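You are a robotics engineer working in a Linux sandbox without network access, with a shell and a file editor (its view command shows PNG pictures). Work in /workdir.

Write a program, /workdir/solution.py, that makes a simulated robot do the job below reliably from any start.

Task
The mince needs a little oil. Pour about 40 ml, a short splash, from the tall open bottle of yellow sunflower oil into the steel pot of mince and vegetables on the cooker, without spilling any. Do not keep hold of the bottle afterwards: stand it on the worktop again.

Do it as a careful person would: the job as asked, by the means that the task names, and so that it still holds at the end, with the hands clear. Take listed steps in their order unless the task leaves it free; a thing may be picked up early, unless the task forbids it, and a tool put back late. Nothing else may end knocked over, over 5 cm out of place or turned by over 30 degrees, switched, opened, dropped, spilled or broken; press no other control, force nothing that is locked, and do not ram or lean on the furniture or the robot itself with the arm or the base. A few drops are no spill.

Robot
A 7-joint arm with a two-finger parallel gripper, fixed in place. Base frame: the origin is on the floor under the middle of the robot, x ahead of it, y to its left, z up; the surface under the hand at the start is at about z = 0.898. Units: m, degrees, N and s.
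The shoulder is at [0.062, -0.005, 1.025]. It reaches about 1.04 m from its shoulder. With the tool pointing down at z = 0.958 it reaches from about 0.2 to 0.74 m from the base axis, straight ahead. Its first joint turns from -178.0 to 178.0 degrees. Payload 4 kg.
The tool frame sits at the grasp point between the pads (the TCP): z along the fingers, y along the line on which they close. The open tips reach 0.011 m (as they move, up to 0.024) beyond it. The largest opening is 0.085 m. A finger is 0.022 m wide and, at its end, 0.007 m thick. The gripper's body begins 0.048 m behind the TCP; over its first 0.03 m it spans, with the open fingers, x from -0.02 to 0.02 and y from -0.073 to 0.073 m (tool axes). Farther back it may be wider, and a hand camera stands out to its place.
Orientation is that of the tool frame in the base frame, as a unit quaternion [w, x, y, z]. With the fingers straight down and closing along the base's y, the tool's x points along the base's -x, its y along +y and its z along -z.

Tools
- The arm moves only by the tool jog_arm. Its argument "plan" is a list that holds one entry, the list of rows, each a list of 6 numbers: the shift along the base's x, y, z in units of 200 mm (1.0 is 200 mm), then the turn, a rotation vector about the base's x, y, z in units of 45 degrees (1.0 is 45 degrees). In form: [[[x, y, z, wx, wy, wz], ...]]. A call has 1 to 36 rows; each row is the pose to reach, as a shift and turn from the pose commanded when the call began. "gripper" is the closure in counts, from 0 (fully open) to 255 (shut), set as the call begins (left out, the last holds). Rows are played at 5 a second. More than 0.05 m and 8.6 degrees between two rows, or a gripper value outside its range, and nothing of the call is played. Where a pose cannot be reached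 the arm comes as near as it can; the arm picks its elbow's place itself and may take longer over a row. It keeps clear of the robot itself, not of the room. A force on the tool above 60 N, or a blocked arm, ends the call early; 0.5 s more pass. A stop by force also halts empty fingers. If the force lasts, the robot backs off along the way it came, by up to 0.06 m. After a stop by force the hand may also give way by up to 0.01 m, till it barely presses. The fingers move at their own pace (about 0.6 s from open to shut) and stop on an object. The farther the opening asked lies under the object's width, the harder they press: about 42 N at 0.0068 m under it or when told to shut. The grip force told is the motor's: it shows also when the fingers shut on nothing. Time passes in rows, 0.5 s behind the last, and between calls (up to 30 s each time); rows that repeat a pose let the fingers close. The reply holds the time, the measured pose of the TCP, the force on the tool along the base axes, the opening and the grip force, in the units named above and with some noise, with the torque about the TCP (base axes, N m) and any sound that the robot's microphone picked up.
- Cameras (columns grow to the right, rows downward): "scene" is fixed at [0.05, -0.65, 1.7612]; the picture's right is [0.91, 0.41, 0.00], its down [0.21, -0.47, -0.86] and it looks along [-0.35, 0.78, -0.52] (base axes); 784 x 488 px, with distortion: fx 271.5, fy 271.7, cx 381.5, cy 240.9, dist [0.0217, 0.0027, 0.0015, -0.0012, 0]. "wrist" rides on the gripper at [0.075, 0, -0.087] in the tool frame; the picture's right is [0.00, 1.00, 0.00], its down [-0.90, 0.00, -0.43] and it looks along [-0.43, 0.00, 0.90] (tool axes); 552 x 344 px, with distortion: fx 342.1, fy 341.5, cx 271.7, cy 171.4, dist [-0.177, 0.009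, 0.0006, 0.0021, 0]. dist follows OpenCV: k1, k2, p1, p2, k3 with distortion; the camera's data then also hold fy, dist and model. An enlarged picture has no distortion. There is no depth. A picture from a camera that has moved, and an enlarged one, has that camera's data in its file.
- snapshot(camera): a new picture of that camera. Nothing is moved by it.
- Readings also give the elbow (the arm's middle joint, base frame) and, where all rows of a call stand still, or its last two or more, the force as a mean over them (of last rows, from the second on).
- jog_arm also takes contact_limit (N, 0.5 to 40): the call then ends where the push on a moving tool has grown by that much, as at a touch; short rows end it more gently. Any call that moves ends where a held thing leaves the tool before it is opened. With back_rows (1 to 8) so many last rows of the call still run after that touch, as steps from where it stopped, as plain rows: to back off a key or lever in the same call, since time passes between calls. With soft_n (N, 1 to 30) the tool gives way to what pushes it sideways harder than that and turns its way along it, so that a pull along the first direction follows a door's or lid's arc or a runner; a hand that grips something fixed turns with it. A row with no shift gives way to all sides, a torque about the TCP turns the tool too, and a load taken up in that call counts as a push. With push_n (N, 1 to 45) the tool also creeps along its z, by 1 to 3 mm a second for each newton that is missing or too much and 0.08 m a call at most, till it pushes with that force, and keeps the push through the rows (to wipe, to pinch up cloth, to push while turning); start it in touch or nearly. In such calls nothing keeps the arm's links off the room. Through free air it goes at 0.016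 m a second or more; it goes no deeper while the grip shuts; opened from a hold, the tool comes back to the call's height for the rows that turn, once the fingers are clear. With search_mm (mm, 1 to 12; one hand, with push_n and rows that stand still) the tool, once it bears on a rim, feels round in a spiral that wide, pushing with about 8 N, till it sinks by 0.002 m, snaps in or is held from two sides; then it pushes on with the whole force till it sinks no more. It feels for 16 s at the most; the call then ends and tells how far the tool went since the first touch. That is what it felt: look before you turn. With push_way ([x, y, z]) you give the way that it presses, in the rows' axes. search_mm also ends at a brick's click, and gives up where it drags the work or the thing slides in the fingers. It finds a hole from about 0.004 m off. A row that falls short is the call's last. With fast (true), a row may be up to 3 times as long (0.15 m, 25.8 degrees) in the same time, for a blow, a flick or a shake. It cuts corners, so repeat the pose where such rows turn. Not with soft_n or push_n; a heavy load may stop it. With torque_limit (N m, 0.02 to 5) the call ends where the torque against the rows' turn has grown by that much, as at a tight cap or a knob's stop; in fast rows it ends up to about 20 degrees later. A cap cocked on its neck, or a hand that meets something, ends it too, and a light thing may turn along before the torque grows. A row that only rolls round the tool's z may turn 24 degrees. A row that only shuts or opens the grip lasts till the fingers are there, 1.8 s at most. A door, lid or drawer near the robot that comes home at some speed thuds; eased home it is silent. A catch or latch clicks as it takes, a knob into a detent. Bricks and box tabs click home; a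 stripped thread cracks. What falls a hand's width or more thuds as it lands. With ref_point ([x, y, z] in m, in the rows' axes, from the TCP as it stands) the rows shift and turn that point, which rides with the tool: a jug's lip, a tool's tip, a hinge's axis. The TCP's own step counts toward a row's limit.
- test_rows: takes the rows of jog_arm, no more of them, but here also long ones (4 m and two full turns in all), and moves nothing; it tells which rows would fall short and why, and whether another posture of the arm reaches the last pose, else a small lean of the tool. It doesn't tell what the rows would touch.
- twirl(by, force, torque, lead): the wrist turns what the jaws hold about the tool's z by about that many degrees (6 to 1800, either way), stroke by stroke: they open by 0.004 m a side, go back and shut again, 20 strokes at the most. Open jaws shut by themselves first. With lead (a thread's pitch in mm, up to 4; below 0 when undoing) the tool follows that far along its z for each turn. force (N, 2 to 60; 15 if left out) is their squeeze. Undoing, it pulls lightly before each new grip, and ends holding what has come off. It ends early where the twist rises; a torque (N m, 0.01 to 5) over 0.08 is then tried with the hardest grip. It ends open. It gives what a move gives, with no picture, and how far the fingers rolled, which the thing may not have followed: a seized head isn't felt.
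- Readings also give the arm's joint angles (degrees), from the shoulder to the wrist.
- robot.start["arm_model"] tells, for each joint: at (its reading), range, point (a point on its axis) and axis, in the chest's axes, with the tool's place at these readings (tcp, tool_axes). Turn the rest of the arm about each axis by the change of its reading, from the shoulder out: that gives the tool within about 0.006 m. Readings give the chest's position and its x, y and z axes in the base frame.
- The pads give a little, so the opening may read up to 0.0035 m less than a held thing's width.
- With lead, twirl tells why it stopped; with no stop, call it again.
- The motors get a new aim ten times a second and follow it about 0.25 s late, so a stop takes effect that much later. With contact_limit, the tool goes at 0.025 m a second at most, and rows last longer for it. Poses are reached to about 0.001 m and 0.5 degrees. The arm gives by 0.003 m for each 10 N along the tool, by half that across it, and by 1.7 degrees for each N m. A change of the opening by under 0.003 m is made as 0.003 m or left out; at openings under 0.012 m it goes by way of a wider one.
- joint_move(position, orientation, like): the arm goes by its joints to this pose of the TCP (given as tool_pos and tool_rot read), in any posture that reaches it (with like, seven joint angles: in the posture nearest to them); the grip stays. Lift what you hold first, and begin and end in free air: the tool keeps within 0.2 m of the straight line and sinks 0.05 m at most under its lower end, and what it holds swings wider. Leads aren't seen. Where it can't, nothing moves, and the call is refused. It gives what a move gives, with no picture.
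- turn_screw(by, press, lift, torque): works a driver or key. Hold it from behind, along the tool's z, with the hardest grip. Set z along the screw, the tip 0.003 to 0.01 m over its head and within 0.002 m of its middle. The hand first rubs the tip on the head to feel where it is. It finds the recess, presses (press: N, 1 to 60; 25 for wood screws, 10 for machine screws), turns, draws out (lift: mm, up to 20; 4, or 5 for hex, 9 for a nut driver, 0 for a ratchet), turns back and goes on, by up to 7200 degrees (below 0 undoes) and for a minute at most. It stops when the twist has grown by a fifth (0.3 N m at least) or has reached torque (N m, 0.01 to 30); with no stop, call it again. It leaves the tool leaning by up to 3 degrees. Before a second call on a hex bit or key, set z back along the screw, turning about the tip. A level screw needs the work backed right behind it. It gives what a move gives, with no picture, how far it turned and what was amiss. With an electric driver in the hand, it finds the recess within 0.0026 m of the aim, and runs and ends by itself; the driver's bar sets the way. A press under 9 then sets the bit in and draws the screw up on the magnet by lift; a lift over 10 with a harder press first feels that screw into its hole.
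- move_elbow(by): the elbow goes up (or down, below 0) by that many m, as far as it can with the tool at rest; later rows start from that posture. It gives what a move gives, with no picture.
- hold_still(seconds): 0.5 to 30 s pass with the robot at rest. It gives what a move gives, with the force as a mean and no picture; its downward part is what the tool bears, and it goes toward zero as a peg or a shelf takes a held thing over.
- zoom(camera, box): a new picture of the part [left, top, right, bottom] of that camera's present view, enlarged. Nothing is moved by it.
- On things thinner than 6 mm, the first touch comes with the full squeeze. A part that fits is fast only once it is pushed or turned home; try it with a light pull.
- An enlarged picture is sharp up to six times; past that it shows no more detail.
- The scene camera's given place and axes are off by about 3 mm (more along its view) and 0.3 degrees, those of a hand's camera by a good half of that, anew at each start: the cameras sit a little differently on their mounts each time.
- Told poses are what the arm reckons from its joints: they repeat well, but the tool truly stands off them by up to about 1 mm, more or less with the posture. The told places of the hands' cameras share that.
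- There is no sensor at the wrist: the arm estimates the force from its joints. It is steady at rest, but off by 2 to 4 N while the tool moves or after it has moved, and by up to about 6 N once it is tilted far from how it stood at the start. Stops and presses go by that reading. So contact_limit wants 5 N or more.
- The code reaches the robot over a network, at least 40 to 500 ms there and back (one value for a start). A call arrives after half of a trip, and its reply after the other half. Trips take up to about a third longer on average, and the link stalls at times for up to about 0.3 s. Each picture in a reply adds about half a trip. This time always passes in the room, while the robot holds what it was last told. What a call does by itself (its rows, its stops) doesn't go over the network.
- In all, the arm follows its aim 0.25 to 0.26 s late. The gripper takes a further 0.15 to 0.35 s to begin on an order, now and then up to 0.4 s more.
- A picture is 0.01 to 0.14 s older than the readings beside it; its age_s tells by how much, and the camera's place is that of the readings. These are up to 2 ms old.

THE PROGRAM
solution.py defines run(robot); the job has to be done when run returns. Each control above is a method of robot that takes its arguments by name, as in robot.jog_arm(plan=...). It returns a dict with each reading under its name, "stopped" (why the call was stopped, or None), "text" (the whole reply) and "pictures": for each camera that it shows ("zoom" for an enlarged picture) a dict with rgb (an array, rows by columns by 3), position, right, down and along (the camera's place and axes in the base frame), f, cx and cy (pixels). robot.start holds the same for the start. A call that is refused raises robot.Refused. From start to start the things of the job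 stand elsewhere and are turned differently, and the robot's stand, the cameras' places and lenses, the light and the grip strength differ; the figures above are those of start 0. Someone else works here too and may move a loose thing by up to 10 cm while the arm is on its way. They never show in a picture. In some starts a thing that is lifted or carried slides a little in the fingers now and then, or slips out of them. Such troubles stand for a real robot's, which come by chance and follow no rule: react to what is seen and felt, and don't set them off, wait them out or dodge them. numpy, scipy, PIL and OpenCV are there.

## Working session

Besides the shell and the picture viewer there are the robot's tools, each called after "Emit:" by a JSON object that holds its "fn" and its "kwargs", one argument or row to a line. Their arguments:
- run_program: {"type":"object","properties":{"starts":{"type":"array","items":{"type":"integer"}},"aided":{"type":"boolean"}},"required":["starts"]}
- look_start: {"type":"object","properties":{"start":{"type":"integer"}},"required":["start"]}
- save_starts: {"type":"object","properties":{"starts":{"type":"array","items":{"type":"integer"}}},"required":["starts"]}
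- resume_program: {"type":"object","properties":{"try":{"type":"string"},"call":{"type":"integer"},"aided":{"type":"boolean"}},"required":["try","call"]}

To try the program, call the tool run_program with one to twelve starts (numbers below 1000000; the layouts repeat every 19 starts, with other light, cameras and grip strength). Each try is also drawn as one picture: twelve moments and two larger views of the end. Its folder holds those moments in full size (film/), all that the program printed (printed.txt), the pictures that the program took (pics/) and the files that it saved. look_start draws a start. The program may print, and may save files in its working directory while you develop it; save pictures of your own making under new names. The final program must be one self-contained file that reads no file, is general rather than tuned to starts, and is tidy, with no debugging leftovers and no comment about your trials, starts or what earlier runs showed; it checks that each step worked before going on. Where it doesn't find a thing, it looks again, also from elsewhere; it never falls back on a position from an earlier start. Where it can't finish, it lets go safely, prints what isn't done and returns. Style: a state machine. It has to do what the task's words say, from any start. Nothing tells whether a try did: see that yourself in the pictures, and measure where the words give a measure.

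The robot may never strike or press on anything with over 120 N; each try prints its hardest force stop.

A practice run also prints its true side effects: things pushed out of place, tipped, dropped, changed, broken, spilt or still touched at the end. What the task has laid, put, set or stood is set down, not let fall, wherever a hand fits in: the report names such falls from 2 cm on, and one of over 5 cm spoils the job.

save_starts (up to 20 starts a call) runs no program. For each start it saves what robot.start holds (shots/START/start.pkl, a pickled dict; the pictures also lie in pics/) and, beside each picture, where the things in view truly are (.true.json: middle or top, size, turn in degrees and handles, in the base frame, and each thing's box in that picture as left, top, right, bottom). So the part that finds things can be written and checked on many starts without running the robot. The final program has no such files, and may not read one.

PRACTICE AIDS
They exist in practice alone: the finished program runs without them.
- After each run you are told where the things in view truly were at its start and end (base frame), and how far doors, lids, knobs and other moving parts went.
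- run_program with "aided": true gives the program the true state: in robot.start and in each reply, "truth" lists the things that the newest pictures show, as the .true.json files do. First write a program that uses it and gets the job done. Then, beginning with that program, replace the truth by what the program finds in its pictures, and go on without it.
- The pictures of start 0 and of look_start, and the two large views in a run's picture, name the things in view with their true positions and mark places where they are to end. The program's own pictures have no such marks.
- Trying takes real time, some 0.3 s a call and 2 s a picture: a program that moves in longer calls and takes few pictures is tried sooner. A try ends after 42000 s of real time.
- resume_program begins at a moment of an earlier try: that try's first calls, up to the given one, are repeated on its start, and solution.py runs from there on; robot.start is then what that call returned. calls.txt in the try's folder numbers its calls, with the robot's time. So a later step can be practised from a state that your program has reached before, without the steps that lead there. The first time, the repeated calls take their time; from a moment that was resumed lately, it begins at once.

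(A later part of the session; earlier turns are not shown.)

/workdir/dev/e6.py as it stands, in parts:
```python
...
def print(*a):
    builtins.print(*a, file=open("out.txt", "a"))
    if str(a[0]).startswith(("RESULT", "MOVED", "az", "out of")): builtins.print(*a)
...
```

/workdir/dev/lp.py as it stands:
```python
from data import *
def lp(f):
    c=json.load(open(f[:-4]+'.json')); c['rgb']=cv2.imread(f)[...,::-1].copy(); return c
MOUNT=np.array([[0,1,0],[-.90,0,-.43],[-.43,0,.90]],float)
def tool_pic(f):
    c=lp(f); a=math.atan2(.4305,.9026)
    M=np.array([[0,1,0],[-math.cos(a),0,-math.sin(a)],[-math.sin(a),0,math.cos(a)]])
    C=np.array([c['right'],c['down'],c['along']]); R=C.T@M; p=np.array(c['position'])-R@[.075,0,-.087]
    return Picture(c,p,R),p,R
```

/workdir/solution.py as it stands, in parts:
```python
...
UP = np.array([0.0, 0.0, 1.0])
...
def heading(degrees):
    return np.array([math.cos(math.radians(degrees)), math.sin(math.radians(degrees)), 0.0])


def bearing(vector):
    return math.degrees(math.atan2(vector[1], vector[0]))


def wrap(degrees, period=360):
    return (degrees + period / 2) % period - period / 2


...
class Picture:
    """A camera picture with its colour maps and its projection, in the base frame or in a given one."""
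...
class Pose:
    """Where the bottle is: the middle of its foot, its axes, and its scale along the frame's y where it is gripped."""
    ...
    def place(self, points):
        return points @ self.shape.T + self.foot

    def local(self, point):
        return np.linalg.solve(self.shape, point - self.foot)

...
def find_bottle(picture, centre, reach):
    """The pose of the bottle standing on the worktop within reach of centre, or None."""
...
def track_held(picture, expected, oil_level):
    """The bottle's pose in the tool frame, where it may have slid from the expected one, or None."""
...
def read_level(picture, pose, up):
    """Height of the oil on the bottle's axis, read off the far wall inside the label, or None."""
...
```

Emit:
{"fn": "run_program", "kwargs": {
  "starts": [133,134,135,136,139,141,142,144,146,147,148,150]
}}

```text
start 133: the program ran to its end; ended at 158 s after 86 calls; force stops 0; side effects: none; picture: runs/013_start133/film.png
truly, at the start (base frame, m): sunflower oil bottle middle [0.511, -0.051, 1.056], turned -2.0 degrees; steel pot middle [0.613, 0.524, 0.991], turned -105.0 degrees; medium burner cap middle [0.432, 0.335, 0.919], turned -45.0 degrees; front right burner knob middle [0.384, 0.144, 0.828], turned to 0.0 degrees (shut 0.0, open 170.0); back right burner knob middle [0.331, 0.197, 0.828], turned to 0.0 degrees (shut 0.0, open 170.0)
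truly, at the end (base frame, m): sunflower oil bottle middle [0.515, -0.048, 1.056], turned -4.0 degrees; steel pot middle [0.613, 0.524, 0.991], turned -105.0 degrees
truly, parts that move: front right burner knob turns from 0 (shut) to 170 (open) degrees: 0 at the start, 0 to 0 on the way, 0 at the end; back right burner knob turns from 0 (shut) to 170 (open) degrees: 0 at the start, 0 to 0 on the way, 0 at the end; top drawer slides from 0 (shut) to 475 (open) mm: 0 at the start, 0 to 0 on the way, 0 at the end; second drawer slides from 0 (shut) to 475 (open) mm: 0 at the start, 0 to 0 on the way, 0 at the end; socket switch turns from -7 (shut) to 7 (open) degrees: -7 at the start, -7 to -7 on the way, -7 at the end; second socket switch turns from -7 (shut) to 7 (open) degrees: 7 at the start, 7 to 7 on the way, 7 at the end
Poured about 35 ml; the bottle stands on the worktop.

start 134: the program ran to its end; ended at 109 s after 54 calls; force stops 0; side effects: none; picture: runs/013_start134/film.png
truly, at the start (base frame, m): sunflower oil bottle middle [0.479, 0.107, 1.056], turned 175.0 degrees; steel pot middle [0.577, 0.559, 0.991], turned -105.0 degrees; medium burner cap middle [0.397, 0.37, 0.919], turned -45.0 degrees; small burner cap middle [0.194, 0.572, 0.919], turned -45.0 degrees; oven temperature knob middle [0.145, 0.383, 0.828], turned to 0.0 degrees (shut 0.0, open 270.0)
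truly, at the end (base frame, m): sunflower oil bottle middle [0.479, 0.108, 1.056], turned 178.0 degrees; steel pot middle [0.577, 0.559, 0.991], turned -105.0 degrees; jar lid middle [0.834, 0.021, 1.02], turned -85.0 degrees
truly, parts that move: oven temperature knob turns from 0 (shut) to 270 (open) degrees: 0 at the start, 0 to 0 on the way, 0 at the end; back right burner knob turns from 0 (shut) to 170 (open) degrees: 0 at the start, 0 to 0 on the way, 0 at the end; front right burner knob turns from 0 (shut) to 170 (open) degrees: 0 at the start, 0 to 0 on the way, 0 at the end; top drawer slides from 0 (shut) to 475 (open) mm: 0 at the start, 0 to 0 on the way, 0 at the end; second drawer slides from 0 (shut) to 475 (open) mm: 0 at the start, 0 to 0 on the way, 0 at the end; socket switch turns from -7 (shut) to 7 (open) degrees: -7 at the start, -7 to -7 on the way, -7 at the end; second socket switch turns from -7 (shut) to 7 (open) degrees: 7 at the start, 7 to 7 on the way, 7 at the end
Poured about 35 ml; the bottle stands on the worktop.

start 135: the program ran to its end; ended at 102 s after 54 calls; force stops 0; side effects: none; picture: runs/013_start135/film.png
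truly, at the start (base frame, m): sunflower oil bottle middle [0.503, -0.069, 1.056], turned 13.0 degrees; steel pot middle [0.577, 0.488, 0.991], turned -105.0 degrees; medium burner cap middle [0.397, 0.299, 0.919], turned -45.0 degrees; pan support middle [0.485, 0.384, 0.918], turned -45.0 degrees; wooden spoon middle [0.529, 0.473, 1.013], turned -20.0 degrees; small burner cap middle [0.194, 0.501, 0.919], turned -45.0 degrees; back right burner knob middle [0.296, 0.161, 0.828], turned to 0.0 degrees (shut 0.0, open 170.0)
truly, at the end (base frame, m): sunflower oil bottle middle [0.504, -0.069, 1.056], turned 13.0 degrees; steel pot middle [0.577, 0.488, 0.991], turned -105.0 degrees
truly, parts that move: back right burner knob turns from 0 (shut) to 170 (open) degrees: 0 at the start, 0 to 0 on the way, 0 at the end; front right burner knob turns from 0 (shut) to 170 (open) degrees: 0 at the start, 0 to 0 on the way, 0 at the end; top drawer slides from 0 (shut) to 475 (open) mm: 0 at the start, 0 to 0 on the way, 0 at the end; second drawer slides from 0 (shut) to 475 (open) mm: 0 at the start, 0 to 0 on the way, 0 at the end; socket switch turns from -7 (shut) to 7 (open) degrees: -7 at the start, -7 to -7 on the way, -7 at the end; second socket switch turns from -7 (shut) to 7 (open) degrees: 7 at the start, 7 to 7 on the way, 7 at the end
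Poured about 37 ml; the bottle stands on the worktop.

start 136: the program ran to its end; ended at 104 s after 53 calls; force stops 0; side effects: none; picture: runs/013_start136/film.png
truly, at the start (base frame, m): sunflower oil bottle middle [0.514, -0.066, 1.056], turned -24.0 degrees; steel pot middle [0.577, 0.559, 0.991], turned -105.0 degrees; medium burner cap middle [0.397, 0.37, 0.919], turned -45.0 degrees; pan support middle [0.485, 0.454, 0.918], turned -45.0 degrees; wooden spoon middle [0.529, 0.544, 1.013], turned -20.0 degrees; small burner cap middle [0.194, 0.572, 0.919], turned -45.0 degrees; back right burner knob middle [0.296, 0.232, 0.828], turned to 0.0 degrees (shut 0.0, open 170.0)
truly, at the end (base frame, m): sunflower oil bottle middle [0.515, -0.065, 1.056], turned -25.0 degrees; steel pot middle [0.577, 0.559, 0.991], turned -105.0 degrees
truly, parts that move: back right burner knob turns from 0 (shut) to 170 (open) degrees: 0 at the start, 0 to 0 on the way, 0 at the end; front right burner knob turns from 0 (shut) to 170 (open) degrees: 0 at the start, 0 to 0 on the way, 0 at the end; top drawer slides from 0 (shut) to 475 (open) mm: 0 at the start, 0 to 0 on the way, 0 at the end; second drawer slides from 0 (shut) to 475 (open) mm: 0 at the start, 0 to 0 on the way, 0 at the end; socket switch turns from -7 (shut) to 7 (open) degrees: -7 at the start, -7 to -7 on the way, -7 at the end; second socket switch turns from -7 (shut) to 7 (open) degrees: 7 at the start, 7 to 7 on the way, 7 at the end
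Poured about 37 ml; the bottle stands on the worktop.

start 139: the program ran to its end; ended at 108 s after 54 calls; force stops 0; side effects: none; picture: runs/013_start139/film.png
truly, at the start (base frame, m): sunflower oil bottle middle [0.71, -0.109, 1.056], turned 147.0 degrees; steel pot middle [0.613, 0.524, 0.991], turned -105.0 degrees; medium burner cap middle [0.432, 0.335, 0.919], turned -45.0 degrees; small burner cap middle [0.23, 0.537, 0.919], turned -45.0 degrees; pan support middle [0.521, 0.419, 0.918], turned -45.0 degrees; wooden spoon middle [0.564, 0.509, 1.013], turned -20.0 degrees; oven temperature knob middle [0.18, 0.348, 0.828], turned to 0.0 degrees (shut 0.0, open 270.0); pan support middle [0.317, 0.622, 0.918], turned -45.0 degrees
truly, at the end (base frame, m): sunflower oil bottle middle [0.711, -0.108, 1.056], turned 146.0 degrees; steel pot middle [0.613, 0.524, 0.991], turned -105.0 degrees; jar lid middle [0.87, -0.014, 1.02], turned -85.0 degrees; garlic paste jar middle [0.87, -0.014, 0.971], turned -85.0 degrees
truly, parts that move: oven temperature knob turns from 0 (shut) to 270 (open) degrees: 0 at the start, 0 to 0 on the way, 0 at the end; back right burner knob turns from 0 (shut) to 170 (open) degrees: 0 at the start, 0 to 0 on the way, 0 at the end; front right burner knob turns from 0 (shut) to 170 (open) degrees: 0 at the start, 0 to 0 on the way, 0 at the end; top drawer slides from 0 (shut) to 475 (open) mm: 0 at the start, 0 to 0 on the way, 0 at the end; second drawer slides from 0 (shut) to 475 (open) mm: 0 at the start, 0 to 0 on the way, 0 at the end; socket switch turns from -7 (shut) to 7 (open) degrees: -7 at the start, -7 to -7 on the way, -7 at the end; second socket switch turns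 from -7 (shut) to 7 (open) degrees: 7 at the start, 7 to 7 on the way, 7 at the end
Poured about 38 ml; the bottle stands on the worktop.

start 141: the program ran to its end; ended at 113 s after 53 calls; force stops 0; side effects: none; picture: runs/013_start141/film.png
truly, at the start (base frame, m): sunflower oil bottle middle [0.59, -0.061, 1.056], turned 109.0 degrees; steel pot middle [0.613, 0.595, 0.991], turned -105.0 degrees; medium burner cap middle [0.432, 0.405, 0.919], turned -45.0 degrees; front right burner knob middle [0.384, 0.215, 0.828], turned to 0.0 degrees (shut 0.0, open 170.0); back right burner knob middle [0.331, 0.268, 0.828], turned to 0.0 degrees (shut 0.0, open 170.0)
truly, at the end (base frame, m): sunflower oil bottle middle [0.589, -0.061, 1.056], turned 108.0 degrees; steel pot middle [0.613, 0.595, 0.991], turned -105.0 degrees
truly, parts that move: front right burner knob turns from 0 (shut) to 170 (open) degrees: 0 at the start, 0 to 0 on the way, 0 at the end; back right burner knob turns from 0 (shut) to 170 (open) degrees: 0 at the start, 0 to 0 on the way, 0 at the end; top drawer slides from 0 (shut) to 475 (open) mm: 0 at the start, 0 to 0 on the way, 0 at the end; second drawer slides from 0 (shut) to 475 (open) mm: 0 at the start, 0 to 0 on the way, 0 at the end; socket switch turns from -7 (shut) to 7 (open) degrees: -7 at the start, -7 to -7 on the way, -7 at the end; second socket switch turns from -7 (shut) to 7 (open) degrees: 7 at the start, 7 to 7 on the way, 7 at the end
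Poured about 37 ml; the bottle stands on the worktop.

start 142: the program ran to its end; ended at 250 s after 137 calls; force stops 0; side effects: none; picture: runs/013_start142/film.png
truly, at the start (base frame, m): sunflower oil bottle middle [0.709, -0.119, 1.056], turned -31.0 degrees; steel pot middle [0.613, 0.524, 0.991], turned -105.0 degrees; medium burner cap middle [0.432, 0.335, 0.919], turned -45.0 degrees; back right burner knob middle [0.331, 0.197, 0.828], turned to 0.0 degrees (shut 0.0, open 170.0); pan support middle [0.521, 0.419, 0.918], turned -45.0 degrees; front right burner knob middle [0.384, 0.144, 0.828], turned to 0.0 degrees (shut 0.0, open 170.0)
truly, at the end (base frame, m): sunflower oil bottle middle [0.727, -0.116, 1.056], turned -31.0 degrees; steel pot middle [0.613, 0.524, 0.991], turned -105.0 degrees; jar lid middle [0.87, -0.014, 1.02], turned -85.0 degrees; garlic paste jar middle [0.87, -0.014, 0.971], turned -85.0 degrees
truly, parts that move: back right burner knob turns from 0 (shut) to 170 (open) degrees: 0 at the start, 0 to 0 on the way, 0 at the end; front right burner knob turns from 0 (shut) to 170 (open) degrees: 0 at the start, 0 to 0 on the way, 0 at the end; top drawer slides from 0 (shut) to 475 (open) mm: 0 at the start, 0 to 0 on the way, 0 at the end; second drawer slides from 0 (shut) to 475 (open) mm: 0 at the start, 0 to 0 on the way, 0 at the end; socket switch turns from -7 (shut) to 7 (open) degrees: -7 at the start, -7 to -7 on the way, -7 at the end; second socket switch turns from -7 (shut) to 7 (open) degrees: 7 at the start, 7 to 7 on the way, 7 at the end
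Poured about 38 ml; the bottle stands on the worktop.

start 144: the program ran to its end; ended at 124 s after 52 calls; force stops 0; side effects: none; picture: runs/013_start144/film.png
truly, at the start (base frame, m): sunflower oil bottle middle [0.754, -0.167, 1.056], turned 46.0 degrees; steel pot middle [0.613, 0.524, 0.991], turned -105.0 degrees; front right burner knob middle [0.384, 0.144, 0.828], turned to 0.0 degrees (shut 0.0, open 170.0); medium burner cap middle [0.432, 0.335, 0.919], turned -45.0 degrees
truly, at the end (base frame, m): sunflower oil bottle middle [0.755, -0.165, 1.056], turned 46.0 degrees; steel pot middle [0.613, 0.524, 0.991], turned -105.0 degrees; jar lid middle [0.87, -0.014, 1.02], turned -85.0 degrees; garlic paste jar middle [0.87, -0.014, 0.971], turned -85.0 degrees
truly, parts that move: front right burner knob turns from 0 (shut) to 170 (open) degrees: 0 at the start, 0 to 0 on the way, 0 at the end; top drawer slides from 0 (shut) to 475 (open) mm: 0 at the start, 0 to 0 on the way, 0 at the end; second drawer slides from 0 (shut) to 475 (open) mm: 0 at the start, 0 to 0 on the way, 0 at the end; socket switch turns from -7 (shut) to 7 (open) degrees: -7 at the start, -7 to -7 on the way, -7 at the end; second socket switch turns from -7 (shut) to 7 (open) degrees: 7 at the start, 7 to 7 on the way, 7 at the end
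Poured about 40 ml; the bottle stands on the worktop.

start 146: the program ran to its end; ended at 134 s after 54 calls; force stops 0; side effects: none; picture: runs/013_start146/film.png
truly, at the start (base frame, m): sunflower oil bottle middle [0.566, -0.03, 1.056], turned 162.0 degrees; steel pot middle [0.648, 0.559, 0.991], turned -105.0 degrees; small burner cap middle [0.265, 0.572, 0.919], turned -45.0 degrees; oven temperature knob middle [0.216, 0.383, 0.828], turned to 0.0 degrees (shut 0.0, open 270.0); medium burner cap middle [0.467, 0.37, 0.919], turned -45.0 degrees
truly, at the end (base frame, m): sunflower oil bottle middle [0.568, -0.03, 1.056], turned 161.0 degrees; steel pot middle [0.648, 0.559, 0.991], turned -105.0 degrees
truly, parts that move: oven temperature knob turns from 0 (shut) to 270 (open) degrees: 0 at the start, 0 to 0 on the way, 0 at the end; back right burner knob turns from 0 (shut) to 170 (open) degrees: 0 at the start, 0 to 0 on the way, 0 at the end; front right burner knob turns from 0 (shut) to 170 (open) degrees: 0 at the start, 0 to 0 on the way, 0 at the end; top drawer slides from 0 (shut) to 475 (open) mm: 0 at the start, 0 to 0 on the way, 0 at the end; second drawer slides from 0 (shut) to 475 (open) mm: 0 at the start, 0 to 0 on the way, 0 at the end; socket switch turns from -7 (shut) to 7 (open) degrees: -7 at the start, -7 to -7 on the way, -7 at the end; second socket switch turns from -7 (shut) to 7 (open) degrees: 7 at the start, 7 to 7 on the way, 7 at the end
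Poured about 41 ml; the bottle stands on the worktop.

start 147: the program ran to its end; ended at 167 s after 83 calls; force stops 0; side effects: none; picture: runs/013_start147/film.png
truly, at the start (base frame, m): sunflower oil bottle middle [0.414, 0.074, 1.056], turned 148.0 degrees; steel pot middle [0.577, 0.559, 0.991], turned -105.0 degrees; medium burner cap middle [0.397, 0.37, 0.919], turned -45.0 degrees; pan support middle [0.485, 0.454, 0.918], turned -45.0 degrees; wooden spoon middle [0.529, 0.544, 1.013], turned -20.0 degrees; small burner cap middle [0.194, 0.572, 0.919], turned -45.0 degrees; pan support middle [0.282, 0.658, 0.918], turned -45.0 degrees; back right burner knob middle [0.296, 0.232, 0.828], turned to 0.0 degrees (shut 0.0, open 170.0); oven temperature knob middle [0.145, 0.383, 0.828], turned to 0.0 degrees (shut 0.0, open 270.0)
truly, at the end (base frame, m): sunflower oil bottle middle [0.414, 0.073, 1.056], turned 143.0 degrees; steel pot middle [0.577, 0.559, 0.991], turned -105.0 degrees
truly, parts that move: back right burner knob turns from 0 (shut) to 170 (open) degrees: 0 at the start, 0 to 0 on the way, 0 at the end; oven temperature knob turns from 0 (shut) to 270 (open) degrees: 0 at the start, 0 to 0 on the way, 0 at the end; front right burner knob turns from 0 (shut) to 170 (open) degrees: 0 at the start, 0 to 0 on the way, 0 at the end; top drawer slides from 0 (shut) to 475 (open) mm: 0 at the start, 0 to 0 on the way, 0 at the end; socket switch turns from -7 (shut) to 7 (open) degrees: -7 at the start, -7 to -7 on the way, -7 at the end; second socket switch turns from -7 (shut) to 7 (open) degrees: 7 at the start, 7 to 7 on the way, 7 at the end
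Poured about 41 ml; the bottle stands on the worktop.

start 148: the program ran to its end; ended at 128 s after 72 calls; force stops 0; side effects: none; picture: runs/013_start148/film.png
truly, at the start (base frame, m): sunflower oil bottle middle [0.626, -0.17, 1.056], turned -76.0 degrees; steel pot middle [0.577, 0.559, 0.991], turned -105.0 degrees
truly, at the end (base frame, m): sunflower oil bottle middle [0.632, -0.168, 1.056], turned -72.0 degrees; steel pot middle [0.577, 0.559, 0.991], turned -105.0 degrees
truly, parts that move: top drawer slides from 0 (shut) to 475 (open) mm: 0 at the start, 0 to 0 on the way, 0 at the end; second drawer slides from 0 (shut) to 475 (open) mm: 0 at the start, 0 to 0 on the way, 0 at the end; socket switch turns from -7 (shut) to 7 (open) degrees: -7 at the start, -7 to -7 on the way, -7 at the end; second socket switch turns from -7 (shut) to 7 (open) degrees: 7 at the start, 7 to 7 on the way, 7 at the end
Poured about 45 ml; the bottle stands on the worktop.

start 150: the program ran to its end; ended at 137 s after 78 calls; force stops 0; side effects: none; picture: runs/013_start150/film.png
truly, at the start (base frame, m): sunflower oil bottle middle [0.569, -0.003, 1.056], turned 10.0 degrees; steel pot middle [0.613, 0.524, 0.991], turned -105.0 degrees; front right burner knob middle [0.384, 0.144, 0.828], turned to 0.0 degrees (shut 0.0, open 170.0); medium burner cap middle [0.432, 0.335, 0.919], turned -45.0 degrees; back right burner knob middle [0.331, 0.197, 0.828], turned to 0.0 degrees (shut 0.0, open 170.0)
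truly, at the end (base frame, m): sunflower oil bottle middle [0.571, 0.001, 1.056], turned 8.0 degrees; steel pot middle [0.613, 0.524, 0.991], turned -105.0 degrees
truly, parts that move: front right burner knob turns from 0 (shut) to 170 (open) degrees: 0 at the start, 0 to 0 on the way, 0 at the end; back right burner knob turns from 0 (shut) to 170 (open) degrees: 0 at the start, 0 to 0 on the way, 0 at the end; top drawer slides from 0 (shut) to 475 (open) mm: 0 at the start, 0 to 0 on the way, 0 at the end; second drawer slides from 0 (shut) to 475 (open) mm: 0 at the start, 0 to 0 on the way, 0 at the end; socket switch turns from -7 (shut) to 7 (open) degrees: -7 at the start, -7 to -7 on the way, -7 at the end; second socket switch turns from -7 (shut) to 7 (open) degrees: 7 at the start, 7 to 7 on the way, 7 at the end
Poured about 39 ml; the bottle stands on the worktop.
```

```bash
cd /workdir/dev; cp ../solution.py solution_013.py; for s in 133 142 147 148 150 134; do echo $s $(awk '{printf "%s ", substr($4,1,1)}' ../runs/013_start$s/calls.txt | tr -d ' ') scenes $(ls ../runs/013_start$s/pics | grep -c scene.png); done; cat > rt.py <<'E'
# list where each wrist picture of a run was taken, with standing level readings
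from lp import *
from multiprocessing import Pool
def one(d):
    bottle=None; out=[]; lv=[]; held=None
    for f in sorted(glob.glob(d+'/pics/*_wrist.png')+glob.glob(d+'/pics/*_scene.png'))[2:]:
        if 'scene' in f: out.append(f[-13:-10]+' scene'); lv.append('|'); continue
        pic,p,R=tool_pic(f); s='%s %s az %.0f'%(f[-13:-10],p.round(3),bearing(R[:,2]))
        if bottle is None or (np.linalg.norm((bottle.foot-p)[:2])>.04 and np.linalg.norm((bottle.foot-p)[:2])<.14 and (p[2]<1.08 or abs(R[2,2])>.3)):
            b=find_bottle(Picture(pic.data),p+heading(bearing(R[:,2]))*.1,.15) if p[2]<1.3 else None; bottle=b or bottle; held=None
            s+=' find %s'%(b and (b.foot[:2].round(3),round(b.yaw+90)),)
        elif bottle is not None:
            low=p[2]<1.026
            e=Pose((bottle.foot-p)@R,R.T@bottle.axes) if low or held is None else Pose(held.foot,held.axes,.93)
            r=track_held(pic,e,.1); held=r or held
            if r:
                s+=' h %.0f ahead %.1f side %.1f pitch %.1f yaw %.0f sh %.2f'%(1e3*r.local(np.zeros(3))[2],*(1e3*r.place(UP*.1))[[2,1]],math.degrees(r.axes[2,2]),wrap(math.degrees(math.atan2(r.axes[1,0],r.axes[2,0]))+22.5,90)-22.5,track_held.share[1])
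                if low:
                    l=read_level(pic,r,R[2]); s+=' level %s'%(l and round(l*1e3,2)); lv.append(l and round(l*1e3,1))
            else: s+=' lost'
        out.append(s)
    return d[-12:],lv,out
if __name__=='__main__':
    for n,lv,out in Pool(2).map(one,sorted(glob.glob('/workdir/runs/'+sys.argv[1]))):
        print(n,*lv)
        if n[-3:] in sys.argv[2:]: print('\n'.join('    '+o for o in out))
E
export OMP_NUM_THREADS=1; python3 rt.py '013_*' 142 148
```

```text
133 jszsjtttttjsjsjssjjhshssjsjsjsjssjsjhsjjjsjsjjsjjhshssjsjsjsjssjsjhsjjjsjsjjsjjhshsjsj scenes 3
142 jjszjttttjsjsjssjjhshssjsjsjssssjjsjsjjhshssjjsjsjsjssjsjhsjjjsjsjjsjjhshssjsjsjsjssjsjhsjjjsjsjjsjjhshssjsjsjsjssjsjhsjjjsjsjjsjjhshsjsj scenes 4
147 jjszjttjsjsjssjjhshssjsjsjsjssjsjhsjjjsjsjjsjjhshssjsjsjsjssjsjhsjjjsjsjjsjjhshsjsj scenes 3
148 jszjttjsjsjssjjhshssjsjsjssjsjjsjjhshssjjsjsjsjssjsjhsjjjsjsjjsjjhshsjsj scenes 2
150 jszjtttjsjsjssjjhshssjsjjjsjttttjsjsjssjjhshssjsjsjsjssjsjhsjjjsjsjjsjjhshsjsj scenes 2
134 jjjszjttjsjsjssjjhshssjsjsjsjssjsjhsjjjsjsjjsjjhshsjsj scenes 2
013_start133 98.1 98.1 98.1 96.5 | 90.0 92.1 92.1 92.1 90.1 | 89.2 91.4 91.4
013_start134 88.2 88.2 88.2 86.6 | 81.4 81.4
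013_start135 98.7 98.6 98.6 97.2 | 89.1 91.5 91.5
013_start136 95.6 95.6 95.6 94.7 | 87.1 88.5 88.5
013_start139 93.1 93.2 93.2 91.8 | 83.6 85.8 85.8
013_start141 112.8 112.8 112.8 112.7 | 104.9 105.6 105.6
013_start142 111.2 111.2 111.2 110.7 111.2 111.2 111.2 110.8 | 104.7 104.7 104.7 | 104.4 104.5 104.5 103.3 | 103.8 103.8
    004 [0.252 0.052 1.371] az 0 find None
    013 [ 0.599 -0.147  1.261] az 14 find (array([ 0.707, -0.117]), -31)
    016 [ 0.59  -0.147  1.07 ] az 14 find (array([ 0.706, -0.118]), -31)
    018 [ 0.643 -0.133  1.021] az 14 find (array([ 0.706, -0.118]), -31)
    019 [ 0.643 -0.133  1.021] az 14 find (array([ 0.706, -0.118]), -31)
    024 [ 0.705 -0.12   1.021] az 14 h 102 ahead 1.1 side -0.8 pitch 0.0 yaw -45 sh 0.88 level 111.17
    026 [ 0.705 -0.119  1.021] az 14 h 102 ahead 1.1 side -0.8 pitch 0.0 yaw -45 sh 0.88 level 111.18
    027 [ 0.705 -0.12   1.021] az 14 h 102 ahead 1.2 side -0.9 pitch 0.0 yaw -45 sh 0.90 level 111.19
    030 [ 0.705 -0.12   1.022] az 14 h 107 ahead 10.6 side -1.2 pitch -2.3 yaw -45 sh 0.79 level 110.74
    032 [ 0.706 -0.12   1.04 ] az 14 h 104 ahead 4.3 side -1.1 pitch -0.4 yaw -45 sh 0.91
    034 [ 0.706 -0.12   1.196] az 14 lost
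    035 [ 0.706 -0.12   1.196] az 14 lost
    037 [ 0.706 -0.12   1.195] az 14 lost
    038 [ 0.706 -0.12   1.195] az 14 lost
    042 [ 0.706 -0.119  1.074] az 14 h 155 ahead 4.3 side -1.5 pitch -4.3 yaw -45 sh 0.88
    044 [ 0.707 -0.12   1.073] az 14 h 155 ahead 4.1 side -1.4 pitch -4.2 yaw -45 sh 0.84
    049 [ 0.707 -0.119  1.021] az 14 h 102 ahead 12.1 side -0.7 pitch 0.0 yaw -43 sh 0.90 level 111.2
    051 [ 0.707 -0.119  1.02 ] az 14 h 102 ahead 12.1 side -0.7 pitch 0.1 yaw -43 sh 0.92 level 111.2
    052 [ 0.707 -0.119  1.02 ] az 14 h 102 ahead 12.1 side -0.8 pitch 0.1 yaw -43 sh 0.92 level 111.21
    056 [ 0.718 -0.118  1.021] az 14 h 106 ahead 11.3 side -1.4 pitch -2.6 yaw -42 sh 0.74 level 110.77
    058 [ 0.718 -0.117  1.04 ] az 14 h 103 ahead 4.8 side -1.3 pitch -0.5 yaw -43 sh 0.92
    061 [ 0.718 -0.117  1.196] az 14 h 106 ahead 5.1 side -1.2 pitch -3.2 yaw -45 sh 0.92
    063 [0.665 0.088 1.215] az 58 h 112 ahead 6.3 side -1.3 pitch -7.8 yaw -45 sh 0.76
    064 [0.665 0.088 1.215] az 58 h 112 ahead 6.4 side -1.2 pitch -7.9 yaw -45 sh 0.78
    067 [0.759 0.381 1.196] az 44 h 112 ahead 6.4 side -1.2 pitch -7.8 yaw -45 sh 0.81
    071 scene
    077 [ 0.718 -0.118  1.196] az 14 h 121 ahead 6.1 side -1.3 pitch -8.1 yaw -45 sh 0.89
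    079 [ 0.719 -0.118  1.089] az 13 h 121 ahead 6.2 side -1.2 pitch -8.1 yaw -45 sh 0.91
    083 [ 0.719 -0.118  1.039] az 13 h 121 ahead 6.0 side -1.3 pitch -7.9 yaw -45 sh 0.92
    088 [ 0.719 -0.118  1.021] az 14 h 102 ahead 2.6 side -1.5 pitch 0.3 yaw -45 sh 0.94 level 104.67
    090 [ 0.719 -0.118  1.021] az 14 h 102 ahead 2.6 side -1.5 pitch 0.3 yaw -45 sh 0.94 level 104.68
    091 [ 0.719 -0.118  1.021] az 14 h 102 ahead 2.5 side -1.5 pitch 0.3 yaw -45 sh 0.95 level 104.68
    093 [ 0.719 -0.118  1.021] az 14 lost
    096 [ 0.719 -0.118  1.04 ] az 14 h 119 ahead 7.2 side -1.3 pitch -2.5 yaw -45 sh 0.95
    098 [ 0.719 -0.118  1.196] az 14 h 119 ahead 7.0 side -1.3 pitch -2.3 yaw -45 sh 0.96
    101 [0.669 0.097 1.216] az 58 h 119 ahead 7.1 side -1.3 pitch -2.4 yaw -45 sh 0.82
    102 [0.669 0.097 1.216] az 58 h 120 ahead 7.2 side -1.3 pitch -2.4 yaw -45 sh 0.81
    104 [0.758 0.383 1.195] az 44 h 122 ahead 7.3 side -1.3 pitch -2.9 yaw -45 sh 0.83
    108 scene
    113 [ 0.719 -0.119  1.196] az 14 h 124 ahead 7.2 side -1.4 pitch -3.1 yaw -44 sh 0.92
    116 [ 0.719 -0.119  1.092] az 13 h 125 ahead 7.3 side -1.3 pitch -3.2 yaw -45 sh 0.93
    119 [ 0.718 -0.118  1.042] az 14 h 124 ahead 7.2 side -1.4 pitch -3.0 yaw -44 sh 0.93
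    124 [ 0.718 -0.118  1.017] az 14 h 98 ahead 5.1 side -1.6 pitch -0.1 yaw -45 sh 0.95 level 104.42
    126 [ 0.718 -0.118  1.017] az 14 h 98 ahead 5.1 side -1.6 pitch -0.1 yaw -45 sh 0.95 level 104.49
    127 [ 0.718 -0.118  1.017] az 14 h 98 ahead 5.1 side -1.6 pitch -0.1 yaw -45 sh 0.94 level 104.46
    129 [ 0.718 -0.118  1.017] az 14 h 103 ahead 15.1 side -1.3 pitch -2.2 yaw -44 sh 0.80 level 103.3
    132 [ 0.718 -0.118  1.04 ] az 14 h 116 ahead 8.8 side -1.3 pitch -2.1 yaw -45 sh 0.93
    134 [ 0.718 -0.118  1.196] az 14 h 116 ahead 8.9 side -1.3 pitch -2.2 yaw -45 sh 0.97
    136 [0.669 0.099 1.216] az 59 h 126 ahead 8.9 side -1.4 pitch -2.8 yaw -45 sh 0.79
    137 [0.669 0.099 1.216] az 59 h 126 ahead 8.9 side -1.4 pitch -2.7 yaw -45 sh 0.80
    140 [0.76  0.385 1.195] az 44 h 126 ahead 8.9 side -1.3 pitch -2.7 yaw -45 sh 0.87
    143 scene
    148 [ 0.718 -0.119  1.196] az 14 h 126 ahead 8.7 side -1.3 pitch -2.7 yaw -45 sh 0.91
    150 [ 0.719 -0.118  1.093] az 14 h 126 ahead 9.0 side -1.2 pitch -2.9 yaw -45 sh 0.95
    154 [ 0.718 -0.117  1.044] az 14 h 126 ahead 8.7 side -1.3 pitch -2.6 yaw -45 sh 0.94
    158 [ 0.718 -0.118  1.021] az 14 h 102 ahead 7.2 side -1.2 pitch -0.7 yaw -45 sh 0.96 level 103.78
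    160 [ 0.718 -0.118  1.021] az 14 h 102 ahead 7.2 side -1.2 pitch -0.7 yaw -45 sh 0.95 level 103.78
    163 [ 0.602 -0.146  1.02 ] az 14 find (array([ 0.725, -0.114]), -31)
013_start144 103.6 103.7 103.6 103.4 | 95.0 96.0 96.0
013_start146 102.4 102.4 102.4 101.6 | 93.1 94.5 94.5
013_start147 88.7 88.7 88.7 86.9 | 82.0 82.0 82.0 79.5 | 80.8 80.8
013_start148 116.7 116.7 116.7 117.0 116.9 116.9 116.9 117.1 | 108.1 108.1
    002 [ 0.297 -0.005  1.325] az -1 find None
    009 [ 0.517 -0.198  1.26 ] az 15 find (array([ 0.627, -0.167]), -76)
    012 [ 0.51  -0.195  1.071] az 14 find (array([ 0.626, -0.169]), -75)
    014 [ 0.563 -0.184  1.02 ] az 15 find (array([ 0.625, -0.169]), -76)
    015 [ 0.562 -0.184  1.02 ] az 15 find (array([ 0.625, -0.169]), -76)
    020 [ 0.625 -0.17   1.021] az 14 h 101 ahead 0.2 side -1.0 pitch 0.0 yaw -0 sh 0.90 level 116.68
    022 [ 0.625 -0.17   1.021] az 14 h 101 ahead 0.2 side -1.0 pitch 0.0 yaw -0 sh 0.92 level 116.66
    023 [ 0.625 -0.17   1.021] az 14 h 101 ahead 0.2 side -1.0 pitch 0.0 yaw -0 sh 0.92 level 116.67
    026 [ 0.625 -0.17   1.022] az 14 h 104 ahead 6.7 side -1.3 pitch -1.3 yaw -0 sh 0.74 level 117.04
    028 [ 0.625 -0.17   1.04 ] az 14 h 117 ahead 2.3 side -1.3 pitch -0.2 yaw -1 sh 0.89
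    031 [ 0.625 -0.17   1.197] az 14 h 154 ahead 4.5 side -1.3 pitch 2.0 yaw -2 sh 0.75
    032 [ 0.625 -0.17   1.197] az 14 h 153 ahead 5.1 side -1.3 pitch 3.4 yaw -2 sh 0.77
    034 [ 0.618 -0.172  1.123] az 15 h 153 ahead 5.4 side -1.3 pitch 4.1 yaw -2 sh 0.89
    038 [ 0.616 -0.172  1.075] az 15 h 153 ahead 5.3 side -1.3 pitch 4.8 yaw -2 sh 0.87
    043 [ 0.615 -0.172  1.021] az 14 h 101 ahead 15.9 side -1.5 pitch 0.3 yaw -2 sh 0.90 level 116.87
    045 [ 0.615 -0.172  1.021] az 14 h 101 ahead 15.9 side -1.5 pitch 0.3 yaw -2 sh 0.91 level 116.87
    046 [ 0.615 -0.172  1.021] az 14 h 101 ahead 15.9 side -1.5 pitch 0.3 yaw -2 sh 0.90 level 116.88
    050 [ 0.63  -0.168  1.021] az 14 h 104 ahead 6.7 side -1.3 pitch -1.0 yaw -2 sh 0.71 level 117.12
    052 [ 0.63  -0.168  1.04 ] az 14 h 101 ahead 1.7 side -1.3 pitch 0.3 yaw -2 sh 0.92
    054 [ 0.631 -0.168  1.197] az 14 h 101 ahead 1.7 side -1.3 pitch 0.3 yaw -2 sh 0.92
    057 [0.653 0.135 1.215] az 63 h 104 ahead 1.4 side -1.3 pitch 0.3 yaw -3 sh 0.80
    058 [0.653 0.134 1.215] az 63 h 104 ahead 1.5 side -1.4 pitch 0.3 yaw -3 sh 0.80
    061 [0.728 0.434 1.196] az 48 h 104 ahead 1.4 side -1.3 pitch 0.3 yaw -3 sh 0.87
    065 scene
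    071 [ 0.63  -0.168  1.195] az 14 h 108 ahead 1.3 side -1.3 pitch 0.1 yaw -5 sh 0.92
    073 [ 0.63  -0.168  1.078] az 14 h 107 ahead 1.4 side -1.3 pitch 0.0 yaw -5 sh 0.93
    077 [ 0.631 -0.168  1.027] az 14 h 107 ahead 1.3 side -1.3 pitch 0.3 yaw -5 sh 0.94
    082 [ 0.63  -0.168  1.021] az 14 h 101 ahead 1.2 side -1.1 pitch 0.1 yaw -4 sh 0.95 level 108.09
    084 [ 0.63  -0.168  1.021] az 14 h 101 ahead 1.2 side -1.1 pitch 0.0 yaw -4 sh 0.96 level 108.09
    087 [ 0.514 -0.198  1.021] az 14 find (array([ 0.632, -0.166]), -72)
013_start150 111.8 111.8 111.8 111.5 111.9 111.9 111.9 111.4 | 104.4 104.4
```

View /workdir/runs/013_start142/film.png

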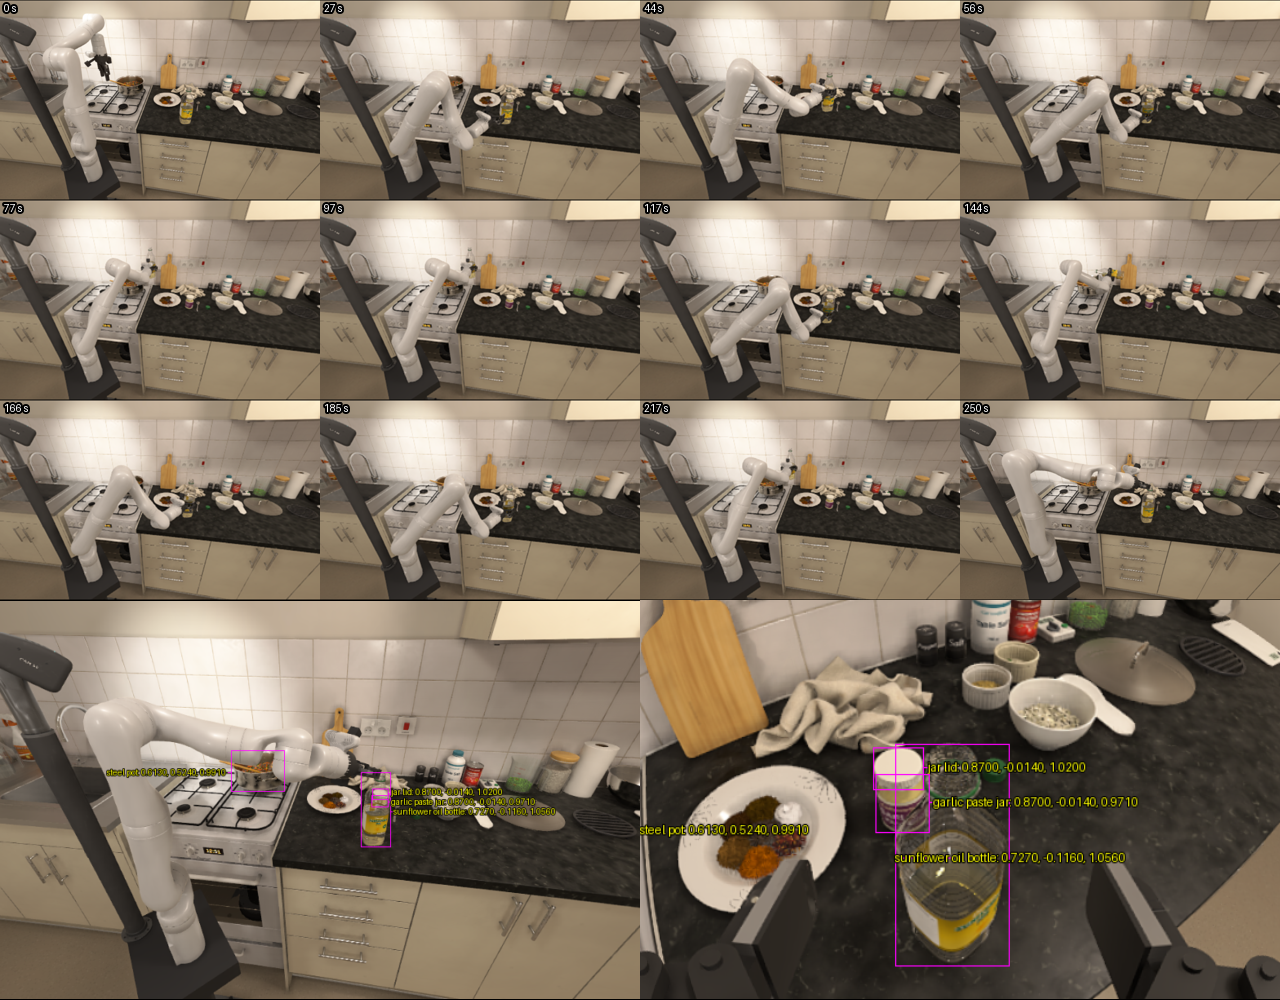

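```bash
cd /workdir; cmp solution.py dev/solution_013.py && echo same; wc -l solution.py; ls runs | tail -30; grep -nE "open\(|np\.load|pickle|imwrite|\.save\(|truth" solution.py
```

```text
same
889 solution.py
011_start0
011_start1
011_start11
011_start2
011_start3
011_start6
012_start115
012_start118
012_start119
012_start121
012_start122
012_start123
012_start124
012_start126
012_start128
012_start130
012_start131
012_start132
013_start133
013_start134
013_start135
013_start136
013_start139
013_start141
013_start142
013_start144
013_start146
013_start147
013_start148
013_start150
485:    def open(self):
724:        self.arm.open()
732:        self.arm.open()
```

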